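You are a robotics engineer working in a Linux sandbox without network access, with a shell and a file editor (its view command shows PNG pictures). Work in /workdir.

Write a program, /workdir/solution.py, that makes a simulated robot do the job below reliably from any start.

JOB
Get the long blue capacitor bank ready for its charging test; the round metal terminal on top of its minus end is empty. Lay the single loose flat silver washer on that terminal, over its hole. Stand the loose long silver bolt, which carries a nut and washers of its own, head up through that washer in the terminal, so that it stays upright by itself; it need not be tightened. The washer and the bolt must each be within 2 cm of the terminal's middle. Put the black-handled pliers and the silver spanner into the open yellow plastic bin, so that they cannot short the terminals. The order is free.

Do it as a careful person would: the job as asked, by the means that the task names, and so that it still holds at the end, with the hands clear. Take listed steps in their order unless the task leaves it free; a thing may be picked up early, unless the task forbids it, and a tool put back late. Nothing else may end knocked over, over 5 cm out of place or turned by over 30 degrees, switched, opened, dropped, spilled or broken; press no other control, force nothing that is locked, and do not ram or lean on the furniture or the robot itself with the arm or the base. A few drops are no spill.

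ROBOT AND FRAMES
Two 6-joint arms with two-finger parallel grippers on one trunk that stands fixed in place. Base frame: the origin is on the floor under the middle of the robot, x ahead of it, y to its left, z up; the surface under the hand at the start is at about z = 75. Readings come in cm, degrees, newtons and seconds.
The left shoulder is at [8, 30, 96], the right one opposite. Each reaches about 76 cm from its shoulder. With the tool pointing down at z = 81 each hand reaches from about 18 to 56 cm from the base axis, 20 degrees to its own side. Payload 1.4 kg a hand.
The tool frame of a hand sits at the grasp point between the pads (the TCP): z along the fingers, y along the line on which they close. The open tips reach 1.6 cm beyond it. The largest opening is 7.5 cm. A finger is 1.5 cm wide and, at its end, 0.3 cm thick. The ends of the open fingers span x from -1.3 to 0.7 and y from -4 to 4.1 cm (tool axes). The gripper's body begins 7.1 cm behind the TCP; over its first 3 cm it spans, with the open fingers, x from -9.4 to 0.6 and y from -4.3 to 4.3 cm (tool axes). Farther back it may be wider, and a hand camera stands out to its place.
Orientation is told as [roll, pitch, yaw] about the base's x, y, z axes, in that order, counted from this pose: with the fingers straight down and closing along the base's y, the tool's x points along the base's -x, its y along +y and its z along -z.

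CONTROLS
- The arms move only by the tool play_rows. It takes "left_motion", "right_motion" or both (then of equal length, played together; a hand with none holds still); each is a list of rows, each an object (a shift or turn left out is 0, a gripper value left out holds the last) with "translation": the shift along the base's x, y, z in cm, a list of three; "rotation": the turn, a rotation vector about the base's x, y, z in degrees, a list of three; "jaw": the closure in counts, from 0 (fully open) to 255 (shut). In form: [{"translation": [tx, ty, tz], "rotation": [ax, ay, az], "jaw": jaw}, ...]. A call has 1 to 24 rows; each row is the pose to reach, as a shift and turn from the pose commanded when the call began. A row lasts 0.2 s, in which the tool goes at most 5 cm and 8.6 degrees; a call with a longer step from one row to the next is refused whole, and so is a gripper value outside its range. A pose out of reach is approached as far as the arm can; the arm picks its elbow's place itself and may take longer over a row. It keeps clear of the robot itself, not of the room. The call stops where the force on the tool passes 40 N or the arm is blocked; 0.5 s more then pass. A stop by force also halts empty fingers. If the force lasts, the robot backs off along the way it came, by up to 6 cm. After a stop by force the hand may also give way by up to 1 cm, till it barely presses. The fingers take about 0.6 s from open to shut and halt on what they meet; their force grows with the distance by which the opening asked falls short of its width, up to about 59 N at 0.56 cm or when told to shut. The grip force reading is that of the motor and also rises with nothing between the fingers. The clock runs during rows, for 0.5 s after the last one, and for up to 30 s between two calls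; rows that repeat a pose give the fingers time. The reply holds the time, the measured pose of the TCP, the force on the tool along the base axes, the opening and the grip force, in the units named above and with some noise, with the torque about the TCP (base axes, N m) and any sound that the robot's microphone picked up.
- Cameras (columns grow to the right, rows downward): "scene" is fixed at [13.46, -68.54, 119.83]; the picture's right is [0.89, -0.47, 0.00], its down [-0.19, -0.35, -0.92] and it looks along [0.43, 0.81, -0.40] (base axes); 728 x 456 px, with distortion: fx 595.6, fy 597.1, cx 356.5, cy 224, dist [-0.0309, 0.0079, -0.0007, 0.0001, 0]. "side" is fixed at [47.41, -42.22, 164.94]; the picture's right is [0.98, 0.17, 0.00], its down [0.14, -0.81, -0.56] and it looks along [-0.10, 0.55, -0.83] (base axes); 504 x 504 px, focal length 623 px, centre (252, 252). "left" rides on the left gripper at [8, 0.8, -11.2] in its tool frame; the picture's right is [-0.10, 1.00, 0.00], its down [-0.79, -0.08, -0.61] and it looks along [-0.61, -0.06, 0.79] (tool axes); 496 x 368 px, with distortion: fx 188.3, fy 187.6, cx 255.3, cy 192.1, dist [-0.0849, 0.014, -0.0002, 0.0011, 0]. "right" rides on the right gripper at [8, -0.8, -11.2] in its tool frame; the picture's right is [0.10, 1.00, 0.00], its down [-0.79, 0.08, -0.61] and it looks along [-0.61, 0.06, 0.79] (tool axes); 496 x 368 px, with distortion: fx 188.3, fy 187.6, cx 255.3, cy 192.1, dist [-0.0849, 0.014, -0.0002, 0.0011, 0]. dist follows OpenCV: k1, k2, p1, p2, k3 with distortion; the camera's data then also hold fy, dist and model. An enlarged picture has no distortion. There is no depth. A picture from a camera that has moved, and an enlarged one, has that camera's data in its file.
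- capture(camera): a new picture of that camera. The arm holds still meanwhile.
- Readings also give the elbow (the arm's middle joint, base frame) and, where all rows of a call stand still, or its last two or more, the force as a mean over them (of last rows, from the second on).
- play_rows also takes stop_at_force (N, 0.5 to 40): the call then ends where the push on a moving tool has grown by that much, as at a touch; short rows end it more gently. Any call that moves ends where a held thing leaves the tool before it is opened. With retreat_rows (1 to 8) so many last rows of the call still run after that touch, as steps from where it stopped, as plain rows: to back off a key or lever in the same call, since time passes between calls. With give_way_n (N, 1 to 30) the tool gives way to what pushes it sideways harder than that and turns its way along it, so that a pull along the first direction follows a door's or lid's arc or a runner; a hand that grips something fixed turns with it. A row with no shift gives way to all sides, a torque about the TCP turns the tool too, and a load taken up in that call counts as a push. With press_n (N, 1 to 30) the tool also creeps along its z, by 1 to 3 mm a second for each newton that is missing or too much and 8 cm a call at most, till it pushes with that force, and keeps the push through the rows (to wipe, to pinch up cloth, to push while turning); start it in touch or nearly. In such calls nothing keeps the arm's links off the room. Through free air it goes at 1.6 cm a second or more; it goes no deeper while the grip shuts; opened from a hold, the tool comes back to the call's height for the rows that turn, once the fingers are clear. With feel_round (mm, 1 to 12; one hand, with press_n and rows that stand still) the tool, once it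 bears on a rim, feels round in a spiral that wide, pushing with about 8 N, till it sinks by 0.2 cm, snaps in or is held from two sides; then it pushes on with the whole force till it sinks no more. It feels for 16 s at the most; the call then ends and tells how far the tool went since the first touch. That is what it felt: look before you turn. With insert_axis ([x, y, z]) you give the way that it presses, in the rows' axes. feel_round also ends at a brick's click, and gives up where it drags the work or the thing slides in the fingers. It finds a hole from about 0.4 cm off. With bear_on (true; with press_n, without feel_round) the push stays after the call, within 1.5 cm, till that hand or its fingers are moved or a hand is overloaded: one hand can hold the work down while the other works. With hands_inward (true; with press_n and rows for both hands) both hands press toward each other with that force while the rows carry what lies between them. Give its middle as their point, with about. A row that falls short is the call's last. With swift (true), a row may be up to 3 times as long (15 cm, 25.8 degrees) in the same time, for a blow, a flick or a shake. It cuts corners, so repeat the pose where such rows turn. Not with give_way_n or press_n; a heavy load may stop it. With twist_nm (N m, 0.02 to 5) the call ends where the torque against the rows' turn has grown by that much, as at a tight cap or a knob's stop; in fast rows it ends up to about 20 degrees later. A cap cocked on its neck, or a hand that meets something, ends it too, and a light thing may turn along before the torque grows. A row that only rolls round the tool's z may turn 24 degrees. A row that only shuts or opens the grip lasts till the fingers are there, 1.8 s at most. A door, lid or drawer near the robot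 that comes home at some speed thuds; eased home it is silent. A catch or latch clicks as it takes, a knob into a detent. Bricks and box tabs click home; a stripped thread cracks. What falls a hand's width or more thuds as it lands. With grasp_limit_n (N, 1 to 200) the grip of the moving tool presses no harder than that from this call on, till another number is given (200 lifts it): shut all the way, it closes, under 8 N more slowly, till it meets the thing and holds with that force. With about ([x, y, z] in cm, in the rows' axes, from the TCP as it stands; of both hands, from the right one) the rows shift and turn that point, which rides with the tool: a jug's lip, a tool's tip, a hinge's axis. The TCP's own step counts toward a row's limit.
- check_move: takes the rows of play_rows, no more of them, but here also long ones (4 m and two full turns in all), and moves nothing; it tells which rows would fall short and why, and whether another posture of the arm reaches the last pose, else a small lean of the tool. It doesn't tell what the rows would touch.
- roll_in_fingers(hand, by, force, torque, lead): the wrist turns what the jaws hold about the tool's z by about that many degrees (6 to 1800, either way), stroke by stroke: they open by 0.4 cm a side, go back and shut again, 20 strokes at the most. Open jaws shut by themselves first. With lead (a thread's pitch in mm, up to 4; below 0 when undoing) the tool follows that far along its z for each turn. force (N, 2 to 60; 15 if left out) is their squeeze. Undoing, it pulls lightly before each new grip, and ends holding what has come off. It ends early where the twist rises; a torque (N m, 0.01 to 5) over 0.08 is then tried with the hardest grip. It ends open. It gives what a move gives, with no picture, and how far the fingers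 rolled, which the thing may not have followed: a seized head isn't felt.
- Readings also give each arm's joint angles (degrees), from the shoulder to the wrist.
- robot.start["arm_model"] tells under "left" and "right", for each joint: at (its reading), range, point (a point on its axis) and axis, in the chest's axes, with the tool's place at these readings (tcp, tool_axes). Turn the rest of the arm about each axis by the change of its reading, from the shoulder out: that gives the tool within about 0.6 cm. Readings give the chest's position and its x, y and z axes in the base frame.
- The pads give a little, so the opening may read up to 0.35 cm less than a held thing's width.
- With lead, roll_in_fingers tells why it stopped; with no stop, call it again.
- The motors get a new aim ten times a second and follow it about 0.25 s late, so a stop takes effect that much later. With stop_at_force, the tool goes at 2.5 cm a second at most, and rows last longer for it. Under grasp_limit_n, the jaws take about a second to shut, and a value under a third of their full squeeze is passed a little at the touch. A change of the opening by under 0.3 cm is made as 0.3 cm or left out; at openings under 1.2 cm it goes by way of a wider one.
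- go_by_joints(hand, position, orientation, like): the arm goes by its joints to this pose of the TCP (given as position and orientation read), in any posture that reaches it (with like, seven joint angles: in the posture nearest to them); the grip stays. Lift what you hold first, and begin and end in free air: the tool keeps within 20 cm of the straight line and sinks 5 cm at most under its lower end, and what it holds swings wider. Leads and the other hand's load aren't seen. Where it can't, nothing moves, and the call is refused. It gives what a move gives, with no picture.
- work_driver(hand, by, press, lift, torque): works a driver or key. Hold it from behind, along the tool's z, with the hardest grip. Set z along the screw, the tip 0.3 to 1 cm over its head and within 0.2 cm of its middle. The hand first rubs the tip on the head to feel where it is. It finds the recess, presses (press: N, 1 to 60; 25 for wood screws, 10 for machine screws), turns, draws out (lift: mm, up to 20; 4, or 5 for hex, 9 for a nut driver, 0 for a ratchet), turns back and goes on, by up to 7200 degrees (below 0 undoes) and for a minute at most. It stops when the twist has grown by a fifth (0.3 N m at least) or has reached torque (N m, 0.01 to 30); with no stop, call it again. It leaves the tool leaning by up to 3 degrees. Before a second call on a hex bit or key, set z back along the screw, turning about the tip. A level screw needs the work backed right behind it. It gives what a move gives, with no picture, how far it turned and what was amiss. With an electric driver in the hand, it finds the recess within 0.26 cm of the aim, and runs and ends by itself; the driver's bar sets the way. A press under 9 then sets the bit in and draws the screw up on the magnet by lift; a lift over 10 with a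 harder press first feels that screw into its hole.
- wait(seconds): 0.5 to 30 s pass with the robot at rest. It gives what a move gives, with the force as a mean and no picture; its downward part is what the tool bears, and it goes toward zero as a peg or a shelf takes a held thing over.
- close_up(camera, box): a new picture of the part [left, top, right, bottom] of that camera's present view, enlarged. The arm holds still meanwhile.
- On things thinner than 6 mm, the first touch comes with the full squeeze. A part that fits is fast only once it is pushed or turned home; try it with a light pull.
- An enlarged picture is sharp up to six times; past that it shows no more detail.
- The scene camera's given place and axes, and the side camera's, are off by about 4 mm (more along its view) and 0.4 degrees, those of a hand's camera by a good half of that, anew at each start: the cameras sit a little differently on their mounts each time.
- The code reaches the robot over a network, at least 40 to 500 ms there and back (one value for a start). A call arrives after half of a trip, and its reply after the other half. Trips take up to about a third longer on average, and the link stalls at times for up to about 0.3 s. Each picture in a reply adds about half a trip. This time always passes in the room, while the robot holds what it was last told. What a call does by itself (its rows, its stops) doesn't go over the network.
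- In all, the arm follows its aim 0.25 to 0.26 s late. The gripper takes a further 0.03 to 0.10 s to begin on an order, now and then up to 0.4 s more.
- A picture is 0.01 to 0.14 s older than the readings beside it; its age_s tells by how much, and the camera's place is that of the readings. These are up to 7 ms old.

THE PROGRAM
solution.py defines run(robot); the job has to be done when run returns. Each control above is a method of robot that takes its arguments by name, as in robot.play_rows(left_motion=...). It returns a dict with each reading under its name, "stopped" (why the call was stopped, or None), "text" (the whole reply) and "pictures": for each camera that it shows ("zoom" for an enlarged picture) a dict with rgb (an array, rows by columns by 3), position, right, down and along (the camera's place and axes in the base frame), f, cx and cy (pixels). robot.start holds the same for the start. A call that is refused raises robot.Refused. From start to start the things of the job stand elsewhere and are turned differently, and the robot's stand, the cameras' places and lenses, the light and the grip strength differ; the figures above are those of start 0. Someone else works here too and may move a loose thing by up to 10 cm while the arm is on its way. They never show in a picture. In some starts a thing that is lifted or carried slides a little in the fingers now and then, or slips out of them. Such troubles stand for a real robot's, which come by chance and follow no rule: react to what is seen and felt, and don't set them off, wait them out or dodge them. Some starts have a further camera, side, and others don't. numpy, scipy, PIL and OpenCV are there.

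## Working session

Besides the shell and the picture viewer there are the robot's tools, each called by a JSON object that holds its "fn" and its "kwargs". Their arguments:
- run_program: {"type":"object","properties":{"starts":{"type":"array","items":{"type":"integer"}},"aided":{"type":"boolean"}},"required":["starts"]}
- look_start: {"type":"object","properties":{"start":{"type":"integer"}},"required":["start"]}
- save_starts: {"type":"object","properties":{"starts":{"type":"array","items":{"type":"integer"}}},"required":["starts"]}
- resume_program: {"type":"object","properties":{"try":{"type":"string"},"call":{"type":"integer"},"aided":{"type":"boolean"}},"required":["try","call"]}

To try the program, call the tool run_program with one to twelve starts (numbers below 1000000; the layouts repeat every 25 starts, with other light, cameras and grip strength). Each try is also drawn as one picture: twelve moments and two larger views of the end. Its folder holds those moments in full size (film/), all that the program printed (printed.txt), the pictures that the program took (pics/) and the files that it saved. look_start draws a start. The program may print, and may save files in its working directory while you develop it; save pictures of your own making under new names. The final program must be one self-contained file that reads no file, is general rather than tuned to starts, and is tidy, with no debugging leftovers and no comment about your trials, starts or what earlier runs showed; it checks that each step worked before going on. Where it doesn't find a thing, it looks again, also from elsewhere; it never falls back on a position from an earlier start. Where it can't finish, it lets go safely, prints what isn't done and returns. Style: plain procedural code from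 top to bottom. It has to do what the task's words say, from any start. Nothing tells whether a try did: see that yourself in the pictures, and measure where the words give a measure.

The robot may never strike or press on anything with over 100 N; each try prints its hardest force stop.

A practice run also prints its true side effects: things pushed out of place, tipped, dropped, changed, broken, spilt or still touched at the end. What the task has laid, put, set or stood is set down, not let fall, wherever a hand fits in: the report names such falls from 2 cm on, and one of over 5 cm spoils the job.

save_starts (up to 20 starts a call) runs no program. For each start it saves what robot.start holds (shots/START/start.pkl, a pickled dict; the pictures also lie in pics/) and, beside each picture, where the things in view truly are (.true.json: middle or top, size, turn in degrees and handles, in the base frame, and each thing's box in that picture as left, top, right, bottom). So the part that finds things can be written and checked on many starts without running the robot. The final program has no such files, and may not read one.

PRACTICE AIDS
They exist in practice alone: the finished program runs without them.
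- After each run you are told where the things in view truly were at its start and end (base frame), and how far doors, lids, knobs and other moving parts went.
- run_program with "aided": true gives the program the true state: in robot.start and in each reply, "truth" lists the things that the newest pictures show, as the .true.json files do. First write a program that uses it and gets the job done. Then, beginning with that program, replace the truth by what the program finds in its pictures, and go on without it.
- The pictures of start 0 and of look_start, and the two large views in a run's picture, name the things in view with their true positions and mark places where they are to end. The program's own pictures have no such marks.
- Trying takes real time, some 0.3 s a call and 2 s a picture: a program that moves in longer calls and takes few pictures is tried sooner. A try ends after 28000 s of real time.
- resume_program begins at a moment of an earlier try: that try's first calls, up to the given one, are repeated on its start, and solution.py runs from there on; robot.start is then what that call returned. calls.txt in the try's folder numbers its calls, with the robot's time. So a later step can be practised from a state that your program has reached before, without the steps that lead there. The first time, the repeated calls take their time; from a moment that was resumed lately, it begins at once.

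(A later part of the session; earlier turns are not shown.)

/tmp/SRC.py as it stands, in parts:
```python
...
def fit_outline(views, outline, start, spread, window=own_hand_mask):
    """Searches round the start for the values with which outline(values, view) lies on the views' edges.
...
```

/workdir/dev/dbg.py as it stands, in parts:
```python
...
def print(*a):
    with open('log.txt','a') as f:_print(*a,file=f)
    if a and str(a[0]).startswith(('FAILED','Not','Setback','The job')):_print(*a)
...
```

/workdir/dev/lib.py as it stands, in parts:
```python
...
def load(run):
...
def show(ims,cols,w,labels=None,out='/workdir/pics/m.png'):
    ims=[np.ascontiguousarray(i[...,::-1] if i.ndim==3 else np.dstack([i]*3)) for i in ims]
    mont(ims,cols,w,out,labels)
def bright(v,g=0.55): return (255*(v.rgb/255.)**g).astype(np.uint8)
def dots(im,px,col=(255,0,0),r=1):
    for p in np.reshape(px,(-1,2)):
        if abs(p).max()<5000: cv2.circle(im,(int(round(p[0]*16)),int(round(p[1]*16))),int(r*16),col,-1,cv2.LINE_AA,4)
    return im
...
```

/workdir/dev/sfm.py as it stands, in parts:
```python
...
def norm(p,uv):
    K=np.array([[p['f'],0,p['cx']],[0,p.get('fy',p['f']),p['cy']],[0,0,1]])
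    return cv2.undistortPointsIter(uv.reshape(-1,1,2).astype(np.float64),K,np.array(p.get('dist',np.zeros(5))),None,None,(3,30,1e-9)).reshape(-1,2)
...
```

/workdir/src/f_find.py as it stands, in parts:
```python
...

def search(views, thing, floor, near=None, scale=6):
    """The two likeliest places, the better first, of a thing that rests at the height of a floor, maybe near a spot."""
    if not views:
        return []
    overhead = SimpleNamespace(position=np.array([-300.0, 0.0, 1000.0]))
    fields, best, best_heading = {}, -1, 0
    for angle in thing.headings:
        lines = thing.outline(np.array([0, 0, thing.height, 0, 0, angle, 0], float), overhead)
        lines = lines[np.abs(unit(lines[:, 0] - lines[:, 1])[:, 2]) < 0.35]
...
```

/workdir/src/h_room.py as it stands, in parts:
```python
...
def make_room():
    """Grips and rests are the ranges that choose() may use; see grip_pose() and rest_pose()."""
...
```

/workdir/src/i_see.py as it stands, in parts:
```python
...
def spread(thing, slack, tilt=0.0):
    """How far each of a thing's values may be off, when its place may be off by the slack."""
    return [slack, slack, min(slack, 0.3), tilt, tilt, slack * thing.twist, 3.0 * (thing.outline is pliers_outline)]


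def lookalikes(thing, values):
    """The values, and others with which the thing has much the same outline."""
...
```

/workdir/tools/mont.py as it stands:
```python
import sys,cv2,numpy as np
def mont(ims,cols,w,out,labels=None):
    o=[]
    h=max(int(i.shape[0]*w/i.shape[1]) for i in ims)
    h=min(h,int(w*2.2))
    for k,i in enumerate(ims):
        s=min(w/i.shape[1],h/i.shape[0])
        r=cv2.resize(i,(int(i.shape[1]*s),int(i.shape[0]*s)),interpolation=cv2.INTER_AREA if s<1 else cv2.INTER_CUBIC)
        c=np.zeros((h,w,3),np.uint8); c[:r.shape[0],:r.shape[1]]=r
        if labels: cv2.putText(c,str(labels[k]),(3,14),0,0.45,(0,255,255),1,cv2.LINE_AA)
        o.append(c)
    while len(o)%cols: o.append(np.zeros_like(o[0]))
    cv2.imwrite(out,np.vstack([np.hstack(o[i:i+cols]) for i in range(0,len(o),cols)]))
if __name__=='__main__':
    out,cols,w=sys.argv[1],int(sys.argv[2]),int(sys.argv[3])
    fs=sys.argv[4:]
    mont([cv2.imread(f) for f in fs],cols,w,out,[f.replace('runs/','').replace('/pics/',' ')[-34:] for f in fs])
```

```bash
cd /workdir; grep -v settle runs/045_start24/log.txt | awk '/topple -90/{p=1} p' | sed -E 's/ d \[[^]]*\]//; s/ +/ /g' | cut -c1-170 | head -130
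```

```text
The job: topple -90 240
 243 bolt ok 0.57 [28.73 19.91 75.1 0.02 0. 0. 0. ] w 7.49 tip [26.86 20.85 99.37] [29.0, 20.0, 78.4] -90.0 0
 plan [ 0. -77.8 10.1 0. 0. 0. 0. 0. 4.3 0. 0. ] 0.2
 247 bolt ok 0.61 [28.75 19.92 75.21 0.02 0.01 0. 0. ] w 3.23 tip [28.77 20.33 85.56] [29.0, 20.0, 78.4] -90.0 0
 250 bolt ok 0.66 [28.83 19.88 75.12 0.02 0. 0. 0. ] w 3.23 tip [28.79 20.32 82.07] [29.0, 20.0, 78.4] -90.0 0
 255 bolt ok 0.64 [28.86 19.78 75.09 0.01 0. 0. 0. ] w 3.23 tip [28.86 20.25 80.22] [29.0, 20.0, 78.4] -90.0 0
 262 bolt held 0.66 0.65 [28.89 19.77 75.05 0. -0. -0. 0. ] w 1.6 in [0.93 0.01 6.76] [29.0, 20.0, 78.4] 1
 266 bolt held 0.63 0.63 [28.65 19.92 78.05 0.01 0. 0.05 0. ] w 1.6 in [0.95 0. 6.66] [28.8, 20.1, 81.3] 0
 plan [0. 0. 0. 2.9 0. 0. ] 0.1
 270 bolt held 0.63 0.62 [28.86 19.79 78.3 -0.01 0.01 3.01 0. ] w 1.6 in [ 0.93 -0. 6.66] [28.9, 19.9, 81.6] 1
 276 bolt held 0.58 0.58 [28.83 19.95 76.48 -0.01 -0.19 2.85 0. ] w 1.6 in [0.97 0.03 6.59] [28.9, 19.4, 79.6] 11
 282 bolt held 0.55 0.56 [28.6 20.05 75.36 0. -0.21 3.05 0. ] w 1.6 in [1. 0.05 6.62] [28.7, 19.4, 78.5] 12
 294 bolt MISS 0.13 [27.28 19.54 75.06 0.07 0.02 0. 0. ] w 7.5 tip [26.91 20.76 99.22] [28.4, 15.4, 76.1] 24.0 95
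 297 bolt MISS 0.18 [41.28 13.18 88.53 -0.05 -0.05 0. 0. ] w 7.5 tip [ 39.07 14.27 100.4 ] [28.4, 15.4, 76.1] 24.0 95
 306 bolt MISS 0.10 [38.17 14.65 74.83 0.02 0.04 0. 0. ] w 7.5 tip [29.43 17.04 99.35] [28.4, 15.4, 76.1] 24.0 95
 309 fallen bolt MISS 0.16 [24.52 22.34 76.48 0. 0. 91.52 0. ] w 7.5 tip [21.89 22.36 99.41] [28.4, 15.4, 76.1] 24.0 95
 312 bolt MISS 0.08 [36.44 26.75 75.18 -0.05 0.03 0. 0. ] w 7.5 tip [29.38 26.16 99.45] [28.4, 15.4, 76.1] 24.0 95
 315 fallen bolt MISS 0.27 [ 19.23 19.68 75.8 0. 0. 269.85 0. ] w 7.5 tip [19.94 21.12 99.49] [28.4, 15.4, 76.1] 24.0 95
 325 bolt MISS 0.18 [41.4 13.27 88.45 -0.03 -0.01 0. 0. ] w 7.5 tip [39.15 14.25 99.93] [28.4, 15.4, 76.1] 24.0 95
 328 bolt MISS 0.28 [38.66 15.06 89.13 -0.09 0.05 0. 0. ] w 7.5 tip [37.85 16.66 99.51] [28.4, 15.4, 76.1] 24.0 95
 337 bolt MISS 0.09 [34.75 12.45 75.1 -0.05 0.04 0. 0. ] w 7.5 tip [32.43 13.78 99.44] [28.4, 15.4, 76.1] 24.0 95
 340 fallen bolt MISS 0.06 [ 41.58 25.12 75.98 0. 0. 276.6 0. ] w 7.5 tip [39.33 26.06 99.51] [28.4, 15.4, 76.1] 24.0 95
 343 bolt MISS 0.08 [33.61 20.56 74.98 -0. 0. 0. 0. ] w 7.5 tip [31.9 20.53 99.22] [28.4, 15.4, 76.1] 24.0 95
 346 fallen bolt ok 0.43 [ 28.29 15.16 75.62 0. 0. 443.34 0. ] w 7.5 tip [27.53 15.1 99.26] [28.4, 15.4, 76.1] 24.0 95
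 plan [ -2.6 0. 45. 0. 0. 5.3 0.1 0. -131.6 -95.2 0. ] 1810.0
 plan [ -0.6 133.6 7.6 -1.2 0.2 5.5 -0.2 0. 30.2 0. 0. ] 0.7
 350 fallen bolt ok 0.36 [ 28.12 15.01 75.93 0. 0. 443.36 0. ] w 4.0 tip [28.44 14.49 80.65] [28.4, 15.4, 76.1] 24.0 95
 354 fallen bolt ok 0.36 [ 28.17 15.01 76.25 0. 0. 442.78 0. ] w 4.0 tip [28.08 14.44 77.47] [28.4, 15.4, 76.1] 24.0 95
 357 fallen bolt ok 0.37 [ 28.21 15. 76.26 0. 0. 442.74 0. ] w 4.0 tip [28.03 14.53 75.95] [28.4, 15.4, 76.1] 24.0 95
 366 fallen bolt held 0.43 0.43 [28.21 14.92 76.25 -0.02 -0.02 81.83 0. ] w 0.7 in [ 0.86 -0.09 0.44] [28.4, 15.3, 76.2] 97
 370 fallen bolt held 0.49 0.48 [28.09 15.08 79.04 -0.01 -0.02 82.43 0. ] w 0.7 in [ 0.88 -0.05 0.36] [28.2, 15.4, 78.9] 97
 plan [ 5.5 -0.3 0. 30.3 0. 0. ] 0.6
 375 fallen bolt held 0.44 0.39 [39.28 4.76 79.41 -0.01 0.02 30.29 0. ] w 0.7 in [ 0.81 -0.06 0.39] [39.6, 4.8, 79.4] 96
 380 fallen bolt held 0.47 0.45 [39.33 4.84 77.1 -0.01 0.01 30.17 0. ] w 0.7 in [ 0.83 -0.04 0.37] [39.6, 4.9, 77.0] 96
 386 fallen bolt held 0.42 0.42 [39.3 4.76 76.31 -0.01 0.02 30.35 0. ] w 0.7 in [ 0.81 -0.03 0.37] [39.6, 4.8, 76.2] 96
 395 fallen bolt ok 0.47 [39.64 4.88 75.8 0. -0. 29.68 0. ] w 2.3 tip [35.77 7.28 99.07] [39.7, 4.8, 76.1] -29.0 96
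 plan [ -2.6 0. 45. 0. 0. 5.3 0.1 0. -131.6 -95.2 0. ] 1.9
 400 fallen bolt ok 0.36 [39.34 4.79 76.39 0. -0. 29.41 0. ] w 4.0 tip [37.38 3.26 80.92] [39.7, 4.8, 76.1] -29.0 96
 405 fallen bolt ok 0.37 [39. 4.56 76.4 0. -0. 29.24 0. ] w 4.0 tip [36.99 3.57 77.88] [39.7, 4.8, 76.1] -29.0 96
 411 fallen bolt ok 0.35 [39.13 4.6 76.39 0. -0. 29.48 0. ] w 4.0 tip [36.69 3.32 76. ] [39.7, 4.8, 76.1] -29.0 96
 420 fallen bolt held 0.24 0.28 [39.34 4.73 76.14 -0.02 -0. 29.99 0. ] w 1.58 in [-2.5 -0.03 3.07] [39.7, 4.9, 76.1] 96
 424 fallen bolt held 0.25 0.31 [40.14 5.34 79.22 0.17 0.08 28.93 0. ] w 1.58 in [-3.34 -0.08 3.42] [39.5, 5.0, 78.7] 95
 plan [ 5.4 0.1 0. -131.6 -95.2 0. ] 0.9
 429 bolt held 0.30 0.31 [ 40.02 5.88 78.71 0. 0.01 -131.45 0. ] w 1.58 in [-4.71 -0.21 6.44] [39.7, 5.3, 82.3] 9
 435 bolt held 0.32 0.21 [ 39.28 5.34 75.78 -0.01 0.01 -131.52 0. ] w 1.58 in [-4.72 -0.17 6.35] [39.1, 5.0, 79.2] 8
 441 bolt held 0.32 0.32 [ 39.28 5.33 74.9 0.02 -0. -131.53 0. ] w 1.58 in [-4.74 -0.27 6.37] [39.1, 4.8, 78.4] 8
 450 bolt MISS 0.08 [ 38.68 5.88 74.76 -0.09 -0.01 -131.57 0. ] w 3.18 tip [29.52 13.13 99.38] [42.0, 7.8, 76.1] 167.0 95
 453 bolt MISS 0.24 [40.86 13.47 88.65 -0.09 -0.1 0. 0. ] w 3.18 tip [ 38.93 14.02 100.38] [42.0, 7.8, 76.1] 167.0 95
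 462 bolt MISS 0.09 [38.14 14.75 75.03 0.01 0.02 0. 0. ] w 3.18 tip [30.39 17.11 99.22] [42.0, 7.8, 76.1] 167.0 95
 465 fallen bolt MISS 0.13 [ 46.62 -3.14 76.26 0. 0. 215.51 0. ] w 3.18 tip [41.29 2.78 99.53] [42.0, 7.8, 76.1] 167.0 95
 468 bolt MISS 0.11 [44.39 7.96 74.96 -0.03 -0.03 0. 0. ] w 3.18 tip [40.39 10.09 99.06] [42.0, 7.8, 76.1] 167.0 95
 471 fallen bolt MISS 0.11 [ 49.76 0.13 76.68 0. 0. 260.66 0. ] w 3.18 tip [42.66 5.41 99.66] [42.0, 7.8, 76.1] 167.0 95
 480 bolt MISS 0.28 [40.87 13.35 88.83 -0.12 0.04 0. 0. ] w 3.18 tip [39.13 14.32 99.76] [42.0, 7.8, 76.1] 167.0 95
 483 bolt MISS 0.28 [38.7 15.03 89.06 -0.1 0.05 0. 0. ] w 3.18 tip [37.64 16.43 99.5 ] [42.0, 7.8, 76.1] 167.0 95
 492 bolt MISS 0.09 [27.16 -3.15 74.9 0.03 0.05 0. 0. ] w 3.18 tip [25.68 -0.63 99.46] [42.0, 7.8, 76.1] 167.0 95
 495 fallen bolt MISS 0.16 [ 42.18 -7.77 76.34 0. 0. 180.76 0. ] w 3.18 tip [36.51 -1.84 99.53] [42.0, 7.8, 76.1] 167.0 95
 498 bolt MISS 0.08 [27.19 -7.01 75.11 0.01 -0. 0. 0. ] w 3.18 tip [25.62 -2.81 98.98] [42.0, 7.8, 76.1] 167.0 95
 501 fallen bolt ok 0.49 [ 42.25 8.08 75.54 0. 0. 226.8 0. ] w 3.18 tip [37.32 8.54 99.08] [42.0, 7.8, 76.1] 167.0 95
 plan [ -2.6 0. 38. 0. 0. 5.4 0.1 0. -132.8 -95.2 0. ] 1830.7
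 plan [ 0.6 -47.7 0. -3.6 8.8 5.6 -0.6 0. -6.3 0. 0. ] 1.0
 506 fallen bolt ok 0.32 [ 41.96 7.92 75.88 0. 0. 226.7 0. ] w 3.98 tip [42.07 7.5 80.91] [42.0, 7.8, 76.1] 167.0 95
 509 fallen bolt ok 0.29 [ 41.89 7.82 76.03 0. 0. 226.32 0. ] w 3.98 tip [41.52 7.59 77.47] [42.0, 7.8, 76.1] 167.0 95
 515 fallen bolt ok 0.30 [ 41.93 7.79 76.1 0. 0. 225.44 0. ] w 3.98 tip [41.48 7.42 75.79] [42.0, 7.8, 76.1] 167.0 95
 525 fallen bolt held 0.34 0.30 [ 42.33 7.81 76.14 -0.01 0.01 -128.98 0. ] w 2.64 in [1.44 0.19 0.45] [42.3, 7.7, 76.2] 95
 529 fallen bolt held 0.43 0.41 [ 41.9 7.97 78.28 0.03 0.02 -128.38 0. ] w 2.64 in [1.19 0.08 0.71] [42.1, 8.0, 78.4] 95
 plan [ 5.6 -0.5 0. -3.2 0. 0. ] 0.2
 534 fallen bolt held 0.28 0.29 [39.69 4.5 79.04 -0.08 0.01 -1.21 0. ] w 2.64 in [0.94 0.18 1.3 ] [39.2, 4.4, 79.7] 96
 539 fallen bolt held 0.35 0.33 [39.18 4.57 77.7 0.05 -0. -4.96 0. ] w 2.64 in [1.23 0.19 0.74] [39.1, 4.5, 77.8] 91
 545 fallen bolt held 0.40 0.40 [39.37 4.6 76.26 0.02 0.01 -3.75 0. ] w 2.64 in [1.26 0.19 0.63] [39.4, 4.6, 76.2] 94
 554 fallen bolt ok 0.31 [39.09 4.51 76.37 -0. 0. -2.89 0. ] w 4.24 tip [35.97 7.19 99.03] [39.4, 4.5, 76.1] -64.0 95
 plan [ -2.6 0. 43.6 0. 0. 5.4 0.1 0. -131.8 -95.2 0. ] 2.3
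 558 fallen bolt ok 0.37 [38.95 4.64 76.38 -0. 0. -4.21 0. ] w 3.94 tip [36.5 4.39 81.4 ] [39.4, 4.5, 76.1] -64.0 95
 561 fallen bolt ok 0.34 [38.65 4.75 76.33 -0. 0. -4.23 0. ] w 3.94 tip [36.25 4.88 77.76] [39.4, 4.5, 76.1] -64.0 95
 566 fallen bolt ok 0.37 [38.66 4.62 76.3 -0. 0. -4.23 0. ] w 3.94 tip [36.03 4.94 76.01] [39.4, 4.5, 76.1] -64.0 95
 576 fallen bolt held 0.35 0.10 [39.26 4.47 76.04 0.02 -0.02 -6.14 0. ] w 1.58 in [-2.76 -0.07 3.29] [39.4, 4.5, 76.1] 96
 580 fallen bolt held 0.35 0.25 [39.59 4.76 78.62 0.01 -0.03 -5.91 0. ] w 1.58 in [-3.04 -0.1 3.6 ] [39.2, 4.8, 78.6] 95
 plan [ 5.4 0.2 0. -131.6 -95.2 0. ] 1.2
 585 bolt held 0.40 0.37 [ 39.44 5.18 77.41 -0.01 0.04 -131.61 0. ] w 1.58 in [-6.46 -0.16 6.43] [39.1, 4.9, 82.1] 3
 591 bolt held 0.46 0.41 [ 39.19 5.39 75.66 0.01 0.01 -131.56 0. ] w 1.58 in [-6.59 -0.2 6.54] [39.1, 5.0, 80.5] 2
 597 bolt held 0.46 0.35 [ 39.23 5.41 75.02 -0. 0.01 -131.39 0. ] w 1.58 in [-6.47 -0.16 6.42] [39.1, 5.1, 79.7] 2
 606 bolt ok 0.60 [ 38.91 5.16 74.91 0.02 0.01 -131.57 0. ] w 3.18 tip [29.52 13.12 99.32] [39.2, 5.0, 78.4] 58.0 0
The job: upright True 608 [39.2, 5.0, 78.4] 0
The job: topple -30 608
 611 bolt ok 0.60 [ 38.9 5.01 74.81 0.02 0. -131.57 0. ] w 7.5 tip [29.3 12.76 99.33] [39.2, 5.0, 78.4] 58.0 0
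 plan [ 0. 79.5 10. 0. 0. 0. 0. 0. -153.8 0. 0. ] 0.2
 615 bolt ok 0.60 [ 39. 4.97 75.06 0.02 0.01 -131.57 0. ] w 3.23 tip [38.93 5.32 85.55] [39.2, 5.0, 78.4] 58.0 0
 618 bolt ok 0.61 [ 39.13 5. 75. 0.02 0. -131.57 0. ] w 3.23 tip [38.82 5.34 82.07] [39.2, 5.0, 78.4] 58.0 0
 624 bolt ok 0.59 [ 39.17 4.97 74.97 0.02 -0. -131.57 0. ] w 3.23 tip [39. 5.31 80.14] [39.2, 5.0, 78.4] 58.0 0
 637 bolt held 0.56 0.56 [ 39.16 5.01 75.09 0. -0. -131.57 0. ] w 1.6 in [1.02 0.05 6.55] [39.2, 5.0, 78.4] 1
 642 bolt held 0.57 0.56 [ 38.95 5.25 77.74 0.01 -0.01 -131.59 0. ] w 1.6 in [1.05 0.06 6.47] [39.0, 5.2, 81.0] 1
 plan [ 0. 0. 0. -155.5 0. 0. ] 0.1
 647 bolt held 0.62 0.62 [ 28.92 19.8 78.18 0. -0.01 -155.59 0. ] w 1.6 in [ 1.03 -0.01 6.59] [29.0, 19.8, 81.5] 1
 653 bolt held 0.54 0.55 [ 28.65 20. 76.49 0.17 -0.1 -155.52 0. ] w 1.6 in [1. 0.05 6.57] [29.4, 19.7, 79.7] 11
 659 bolt held 0.52 0.51 [ 28.65 19.91 75.23 0.18 -0.1 -155.6 0. ] w 1.6 in [1. 0.01 6.65] [29.4, 19.7, 78.4] 11
 669 bolt MISS 0.12 [27.25 20.2 75.12 0.04 0.06 0. 0. ] w 7.49 tip [26.93 20.8 99.36] [31.8, 16.9, 76.1] 44.0 95
 672 bolt MISS 0.18 [41.31 13.12 88.44 -0.06 -0.05 0. 0. ] w 7.49 tip [ 38.95 14.32 100.35] [31.8, 16.9, 76.1] 44.0 95
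 681 bolt MISS 0.09 [37.94 14.82 75.17 0.01 0.01 0. 0. ] w 7.49 tip [29.46 17.05 99.32] [31.8, 16.9, 76.1] 44.0 95
 684 fallen bolt ok 0.46 [ 31.84 16.72 75.7 0. 0. 132.93 0. ] w 7.49 tip [29.56 17.61 99.33] [31.8, 16.9, 76.1] 44.0 95
 plan [ -2.6 0. 45. 0. 0. 5.3 0.1 0. -131.6 -95.2 0. ] 3618.0
 plan [ -0.2 -202.5 45. 6.9 -9.3 4.7 -1.1 0. 141.6 0. 0. ] 1.2
 688 fallen bolt ok 0.35 [ 31.73 16.85 76.41 0. 0. 133.06 0. ] w 3.98 tip [32.17 16.54 80.66] [31.8, 16.9, 76.1] 44.0 95
 692 fallen bolt ok 0.35 [ 31.78 16.75 76.35 0. 0. 133.71 0. ] w 3.98 tip [31.89 16.63 78.06] [31.8, 16.9, 76.1] 44.0 95
 696 fallen bolt ok 0.46 [ 31.89 16.85 76.45 0. 0. 135.27 0. ] w 3.98 tip [31.79 16.69 75.91] [31.8, 16.9, 76.1] 44.0 95
 705 fallen bolt held 0.36 0.33 [ 30.88 16.79 76.42 -0. -0.02 126.21 0. ] w 0.67 in [ 0.03 -0.2 0.27] [31.2, 16.7, 76.3] 92
 710 fallen bolt held 0.34 0.38 [ 31.1 17.22 79.39 -0.03 -0.02 125.01 0. ] w 0.67 in [ 0.2 -0.23 0.13] [31.5, 17.1, 79.3] 92
 plan [ 5.8 -2.9 0. 40.5 0. 0. ] 2.0
 715 fallen bolt held 0.57 0.59 [39.32 1.84 79.62 0.02 0.05 39.39 0. ] w 0.67 in [-0.19 -0.36 0.51] [39.8, 1.7, 79.4] 94
 722 fallen bolt held 0.62 0.65 [39.52 2.33 77.18 0.04 0.02 41.08 0. ] w 0.67 in [-0.25 -0.37 0.32] [39.9, 2.2, 76.7] 97
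 728 fallen bolt held 0.65 0.67 [39.7 2.17 76.77 0.02 0.02 42.21 0. ] w 0.67 in [-0.26 -0.3 0.28] [40.0, 2.1, 76.3] 98
 737 fallen bolt ok 0.46 [39.54 1.36 75.78 -0. -0. 44.36 0. ] w 2.27 tip [35.89 5.29 98.97] [39.7, 1.6, 76.1] -45.0 96
 plan [ -2.6 0. 45. 0. 0. 5.3 0.2 0. -131.7 -95.2 0. ] 4.2
 742 fallen bolt ok 0.39 [39.15 1.31 76.47 -0. -0. 44.42 0. ] w 3.98 tip [37.79 -0.84 81.13] [39.7, 1.6, 76.1] -45.0 96
 747 fallen bolt ok 0.40 [39.13 1.27 76.44 -0. -0. 44.32 0. ] w 3.98 tip [37.31 -0.49 77.96] [39.7, 1.6, 76.1] -45.0 96
 750 fallen bolt ok 0.35 [39.34 1.44 76.44 -0. -0. 44.57 0. ] w 3.98 tip [37.3 -0.56 76.29] [39.7, 1.6, 76.1] -45.0 96
 761 fallen bolt held 0.35 0.09 [39.45 1.64 76.21 0.01 -0.01 41.06 0. ] w 1.6 in [-2.56 -0.14 3.04] [39.6, 1.7, 76.1] 96
 765 fallen bolt held 0.26 0.22 [39.78 2.15 78.71 0.01 -0.02 41.81 0. ] w 1.6 in [-2.86 -0.08 3.42] [39.6, 1.7, 78.5] 96
 plan [ 5.4 0.1 0. -130.6 -95.2 0. ] 1.2
 770 bolt held 0.44 0.44 [ 39.28 5.28 78.19 -0. -0. -130.89 0. ] w 1.6 in [-5.67 -0.5 5.82] [39.1, 5.0, 82.1] 1
 777 bolt held 0.50 0.41 [ 39.37 5.41 74.89 0.01 0.02 -130.77 0. ] w 1.6 in [-6.31 -0.52 6.52] [39.2, 5.1, 79.7] 1
 783 bolt held 0.50 0.50 [ 39.28 5.35 74.91 0.01 0. -130.25 0. ] w 1.6 in [-6.37 -0.47 6.55] [39.2, 5.1, 79.7] 2
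 792 bolt ok 0.60 [ 39. 5.31 74.82 0.02 0. -130.62 0. ] w 3.2 tip [29.52 13.12 99.35] [39.2, 5.2, 78.4] 131.0 0
The job: upright True 794 [39.2, 5.2, 78.4] 0
The job: topple 30 794
 797 bolt ok 0.62 [ 38.88 5.22 74.88 0.02 0. -130.62 0. ] w 7.49 tip [29.39 12.8 99.35] [39.2, 5.2, 78.4] 131.0 0
 plan [ 0. 76.6 10. 0. 0. 0. 0. 0. -151.9 0. 0. ] 0.2
 801 bolt ok 0.58 [ 39.08 5.19 75.08 0.02 0.01 -130.62 0. ] w 3.22 tip [38.93 5.5 85.6 ] [39.2, 5.2, 78.4] 131.0 0
 804 bolt ok 0.61 [ 39.22 5.22 75.03 0.02 0. -130.62 0. ] w 3.22 tip [38.97 5.56 81.95] [39.2, 5.2, 78.4] 131.0 0
 813 bolt ok 0.59 [ 39.25 5.18 74.98 0.02 -0. -130.62 0. ] w 3.22 tip [39.01 5.57 80.15] [39.2, 5.2, 78.4] 131.0 0
 825 bolt held 0.56 0.56 [ 39.18 5.27 75.08 0.01 -0.01 -130.62 0. ] w 1.6 in [0.87 0.09 6.53] [39.2, 5.2, 78.4] 1
 830 bolt held 0.56 0.56 [ 39.05 5.4 77.84 0.01 -0. -130.64 0. ] w 1.6 in [0.89 0.07 6.36] [39.0, 5.3, 81.0] 1
```

```bash
cd /workdir; grep -v settle runs/045_start24/log.txt | awk '/topple 30/{p=1} p' | sed -E 's/ d \[[^]]*\]//; s/ +/ /g' | cut -c1-150 | sed -n 13,34p; cat > /tmp/s1.py <<'E'
exec(open('/workdir/dev/lib.py').read())
d=load('045_start24');V=d['views']
R=[v for v in V if v.tag=='' and v.target is not None and abs(v.target[2]-75)<.01]
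print(len(V),len(R),[(v.call,v.target[:2].round().tolist()) for v in R[:22]])
sel=[v for v in R if v.call in range(298,304) or v.call in range(454,460) or 850<v.call<880][:6]
show([bright(v,.8) for v in sel],2,640,[str(v.call) for v in sel])
print([t for t in V[-1].truth if 'minus terminal bolt' in t['name']])
E
python3 /tmp/s1.py
```

```text
 857 bolt MISS 0.16 [27.19 20.77 74.73 0.01 -0. 0. 0. ] w 7.46 tip [26.96 20.82 99.39] [30.1, 24.3, 76.1] 171.0 95
 860 bolt MISS 0.17 [41.2 13.22 88.66 0.01 -0.03 0. 0. ] w 7.46 tip [ 38.96 14.2 100.44] [30.1, 24.3, 76.1] 171.0 95
 869 bolt MISS 0.14 [32.56 28.08 74.88 0.03 0.01 0. 0. ] w 7.46 tip [30.51 28.38 99.37] [30.1, 24.3, 76.1] 171.0 95
 872 fallen bolt MISS 0.15 [24.59 22.37 76.11 0. 0. 91.29 0. ] w 7.46 tip [21.91 22.45 99.41] [30.1, 24.3, 76.1] 171.0 95
 875 bolt MISS 0.09 [36.59 26.78 74.84 -0.05 -0.02 0. 0. ] w 7.46 tip [29.36 26.19 99.38] [30.1, 24.3, 76.1] 171.0 95
 878 fallen bolt MISS 0.22 [ 18.88 20.55 75.71 0. 0. 269.95 0. ] w 7.46 tip [20.1 21.64 99.43] [30.1, 24.3, 76.1] 171.0 95
 888 bolt MISS 0.18 [41.31 13.36 88.64 -0.04 -0.05 0. 0. ] w 7.46 tip [39.31 14.29 99.84] [30.1, 24.3, 76.1] 171.0 95
 891 bolt MISS 0.29 [38.68 15.09 89.11 -0.09 0.04 0. 0. ] w 7.46 tip [37.86 16.64 99.46] [30.1, 24.3, 76.1] 171.0 95
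 900 bolt MISS 0.08 [34.81 12.73 74.98 -0.01 0.03 0. 0. ] w 7.46 tip [32.38 13.83 99.36] [30.1, 24.3, 76.1] 171.0 95
 903 fallen bolt MISS 0.07 [ 42.06 23.74 76.1 0. 0. 458.79 0. ] w 7.46 tip [39.39 25.61 99.42] [30.1, 24.3, 76.1] 171.0 95
 906 bolt MISS 0.08 [33.45 19.83 75.01 0. -0.02 0. 0. ] w 7.46 tip [31.81 19.91 99.25] [30.1, 24.3, 76.1] 171.0 95
 909 fallen bolt MISS 0.06 [ 37.39 12.45 76.04 0. 0. 305.86 0. ] w 7.46 tip [34.3 13.95 99.4 ] [30.1, 24.3, 76.1] 171.0 95
 918 bolt MISS 0.09 [36.64 26.51 74.68 -0.06 0. 0. 0. ] w 7.46 tip [28.5 27.36 99.27] [30.1, 24.3, 76.1] 171.0 95
 921 fallen bolt MISS 0.14 [ 42.23 30.82 75.9 0. 0. 106.73 0. ] w 7.46 tip [41.21 35.05 99.35] [30.1, 24.3, 76.1] 171.0 95
 924 bolt MISS 0.08 [34.83 38.65 74.93 -0.03 0.01 0. 0. ] w 7.46 tip [28.44 36.93 99.32] [30.1, 24.3, 76.1] 171.0 95
 927 fallen bolt MISS 0.07 [ 43.27 26.39 75.93 0. 0. 279.37 0. ] w 7.46 tip [42.47 29.09 99.44] [30.1, 24.3, 76.1] 171.0 95
 936 bolt MISS 0.16 [23.75 1.75 75.63 -0.01 -0. 0. 0. ] w 7.46 tip [21.97 5.31 99.15] [30.1, 24.3, 76.1] 171.0 95
 940 fallen bolt MISS 0.14 [ 38.06 -7.44 75.82 0. 0. 365.33 0. ] w 7.46 tip [33.26 -2.66 99.58] [30.1, 24.3, 76.1] 171.0 95
 943 bolt MISS 0.08 [27.16 -7.23 75.13 0.04 0. 0. 0. ] w 7.46 tip [25.63 -2.95 98.9 ] [30.1, 24.3, 76.1] 171.0 95
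 946 fallen bolt MISS 0.17 [ 43.24 -7.78 76.25 0. 0. 365.35 0. ] w 7.46 tip [36.67 -1.66 99.48] [30.1, 24.3, 76.1] 171.0 95
 955 bolt MISS 0.14 [44.37 13.28 75.04 0.06 0.08 0. 0. ] w 7.46 tip [43.88 17.3 98.85] [30.1, 24.3, 76.1] 171.0 95
 958 fallen bolt MISS 0.21 [ 59.11 21.69 75.74 0. 0. 353.01 0. ] w 7.46 tip [50.53 23.22 99.59] [30.1, 24.3, 76.1] 171.0 95
465 90 [(300, [29.0, 20.0]), (303, [29.0, 20.0]), (331, [34.0, 16.0]), (334, [34.0, 16.0]), (456, [39.0, 5.0]), (459, [39.0, 5.0]), (486, [34.0, 0.0]), (489, [34.0, 0.0]), (675, [29.0, 20.0]), (678, [29.0, 20.0]), (863, [29.0, 20.0]), (866, [29.0, 20.0]), (894, [34.0, 16.0]), (897, [34.0, 16.0]), (912, [34.0, 32.0]), (915, [34.0, 32.0]), (930, [34.0, 0.0]), (933, [34.0, 0.0]), (949, [52.0, 16.0]), (952, [52.0, 16.0]), (967, [52.0, 32.0]), (970, [52.0, 32.0])]
[{'name': 'minus terminal bolt', 'centre': [30.1, 24.3, 76.1], 'size': [1.8, 1.8, 6.8], 'yaw': 171.0, 'tilt': 95, 'foot_top_z': [74.7, 77.6]}]
```

View /workdir/pics/m.png

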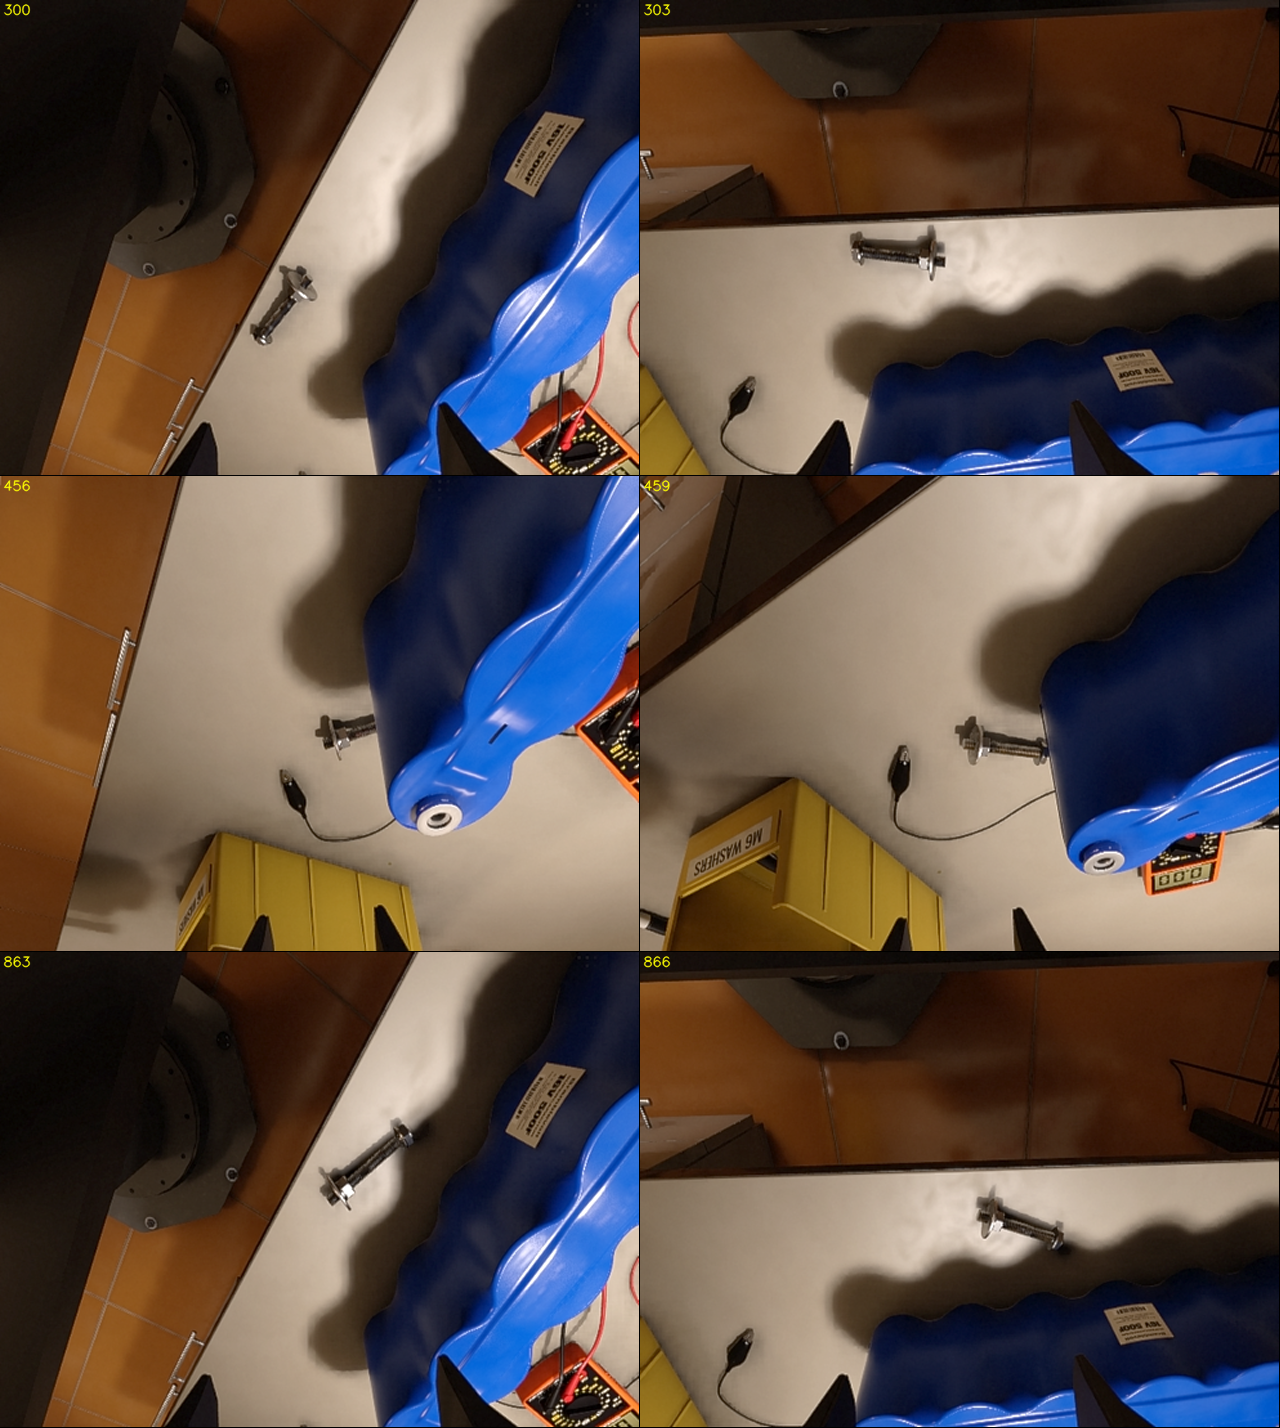

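```bash
cd /workdir; cat > /tmp/s2.py <<'E'
exec(open('/workdir/dev/lib.py').read())
import time
s=open('/workdir/src/f_find.py').read();exec(s[s.index('def search'):].replace('[:2]]','[:12]]'))
room=make_room();f=room.fallen_bolt
for run in sys.argv[1:]:
  d=load(run);V=d['views']
  R=[v for v in V if v.tag=='' and v.target is not None and abs(v.target[2]-75)<.01]
  P=[(a,b) for a,b in zip(R,R[1:]) if b.call-a.call<5 and np.allclose(a.target,b.target)];n=0
  for a,b in P:
    T=[t for v in V if v.call>=b.call for t in v.truth or [] if t['name']=='minus terminal bolt'][0];c=np.array(T['centre'])
    if np.linalg.norm((c-a.target)[:2])>12 or T['tilt']<80:continue
    n+=1
    if n>9:break
    t0=time.time();C=search([a,b],f,75,a.target);t1=time.time()
    out=[]
    for g in C:
        x,q=max((fit_outline([a,b],f.outline,s,spread(f,.4)) for s in lookalikes(f,g)),key=lambda r:r[1])
        out.append('%s%.2f'%('*' if np.linalg.norm((x[:3]-c)[:2])<1.2 else '',q))
    print(run,a.call,a.hand.name,a.target[:2].round(),c[:2],' '.join(out),'%.1f %.1f'%(t1-t0,time.time()-t1),flush=True)
E
timeout 550 python3 /tmp/s2.py 045_start24 039_start21
```

```text
045_start24 300 left [29. 20.] [28.4 15.4] 0.11 0.06 *0.27 0.07 0.13 0.08 0.06 0.06 0.09 0.11 0.13 *0.27 3.7 5.4
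045_start24 331 left [34. 16.] [28.4 15.4] 0.12 *0.29 *0.29 0.06 0.09 0.06 0.11 0.06 0.09 0.12 0.11 0.11 3.7 5.2
045_start24 456 left [39.  5.] [42.   7.8] 0.13 0.11 0.12 0.12 *0.29 *0.29 0.11 0.10 0.11 0.09 0.10 0.09 3.6 5.3
045_start24 486 left [34.  0.] [42.   7.8] 0.11 *0.26 0.10 0.16 0.10 0.16 0.10 0.16 0.18 0.02 0.11 0.12 3.6 5.2
045_start24 675 left [29. 20.] [31.8 16.9] *0.27 0.11 0.06 0.08 0.07 0.06 0.13 0.11 0.13 0.10 0.12 0.09 3.6 5.1
045_start24 863 left [29. 20.] [30.1 24.3] 0.12 0.06 *0.22 0.09 0.05 0.13 0.07 0.11 0.14 0.12 0.12 0.08 3.6 5.4
045_start24 894 left [34. 16.] [30.1 24.3] 0.12 0.12 0.06 0.05 0.09 0.13 0.07 0.07 0.09 0.11 0.13 0.09 3.7 5.3
045_start24 912 left [34. 32.] [30.1 24.3] 0.10 0.08 0.13 0.08 0.08 *0.27 0.11 0.10 0.03 0.10 0.13 0.06 3.4 4.9
045_start24 1175 right [29. 20.] [30.1 24.3] 0.14 0.12 0.11 0.14 0.13 0.13 0.13 0.12 0.17 0.09 0.12 0.12 3.5 4.9
039_start21 253 left [29. 20.] [32.4 16.7] *0.21 0.07 0.06 0.11 0.14 0.10 0.06 0.11 0.06 0.11 0.07 0.06 3.4 4.9
039_start21 595 right [34. 16.] [31.6 17.1] *0.23 *0.23 0.07 0.07 0.07 0.09 0.10 0.04 0.07 0.09 0.06 0.12 3.7 5.4
```

```bash
cd /workdir; cat > /tmp/s3.py <<'E'
exec(open('/workdir/dev/lib.py').read())
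d=load('045_start24');V=d['views']
ims=[];L=[]
for v in V:
    if v.call in (411,420,424,429,441,585,597,783,761):
        im=cv2.resize(bright(v,.7),None,fx=1,fy=1).copy();f=v.fits[0] if len(v.fits)<2 or v.fits[1][2]<=v.fits[0][2]+.04 else v.fits[1]
        ims.append(dots(im,f[3],(255,0,0),.8));L.append(str(v.call))
show(ims,3,460,L)
E
python3 /tmp/s3.py
```

```text
(no output)
```

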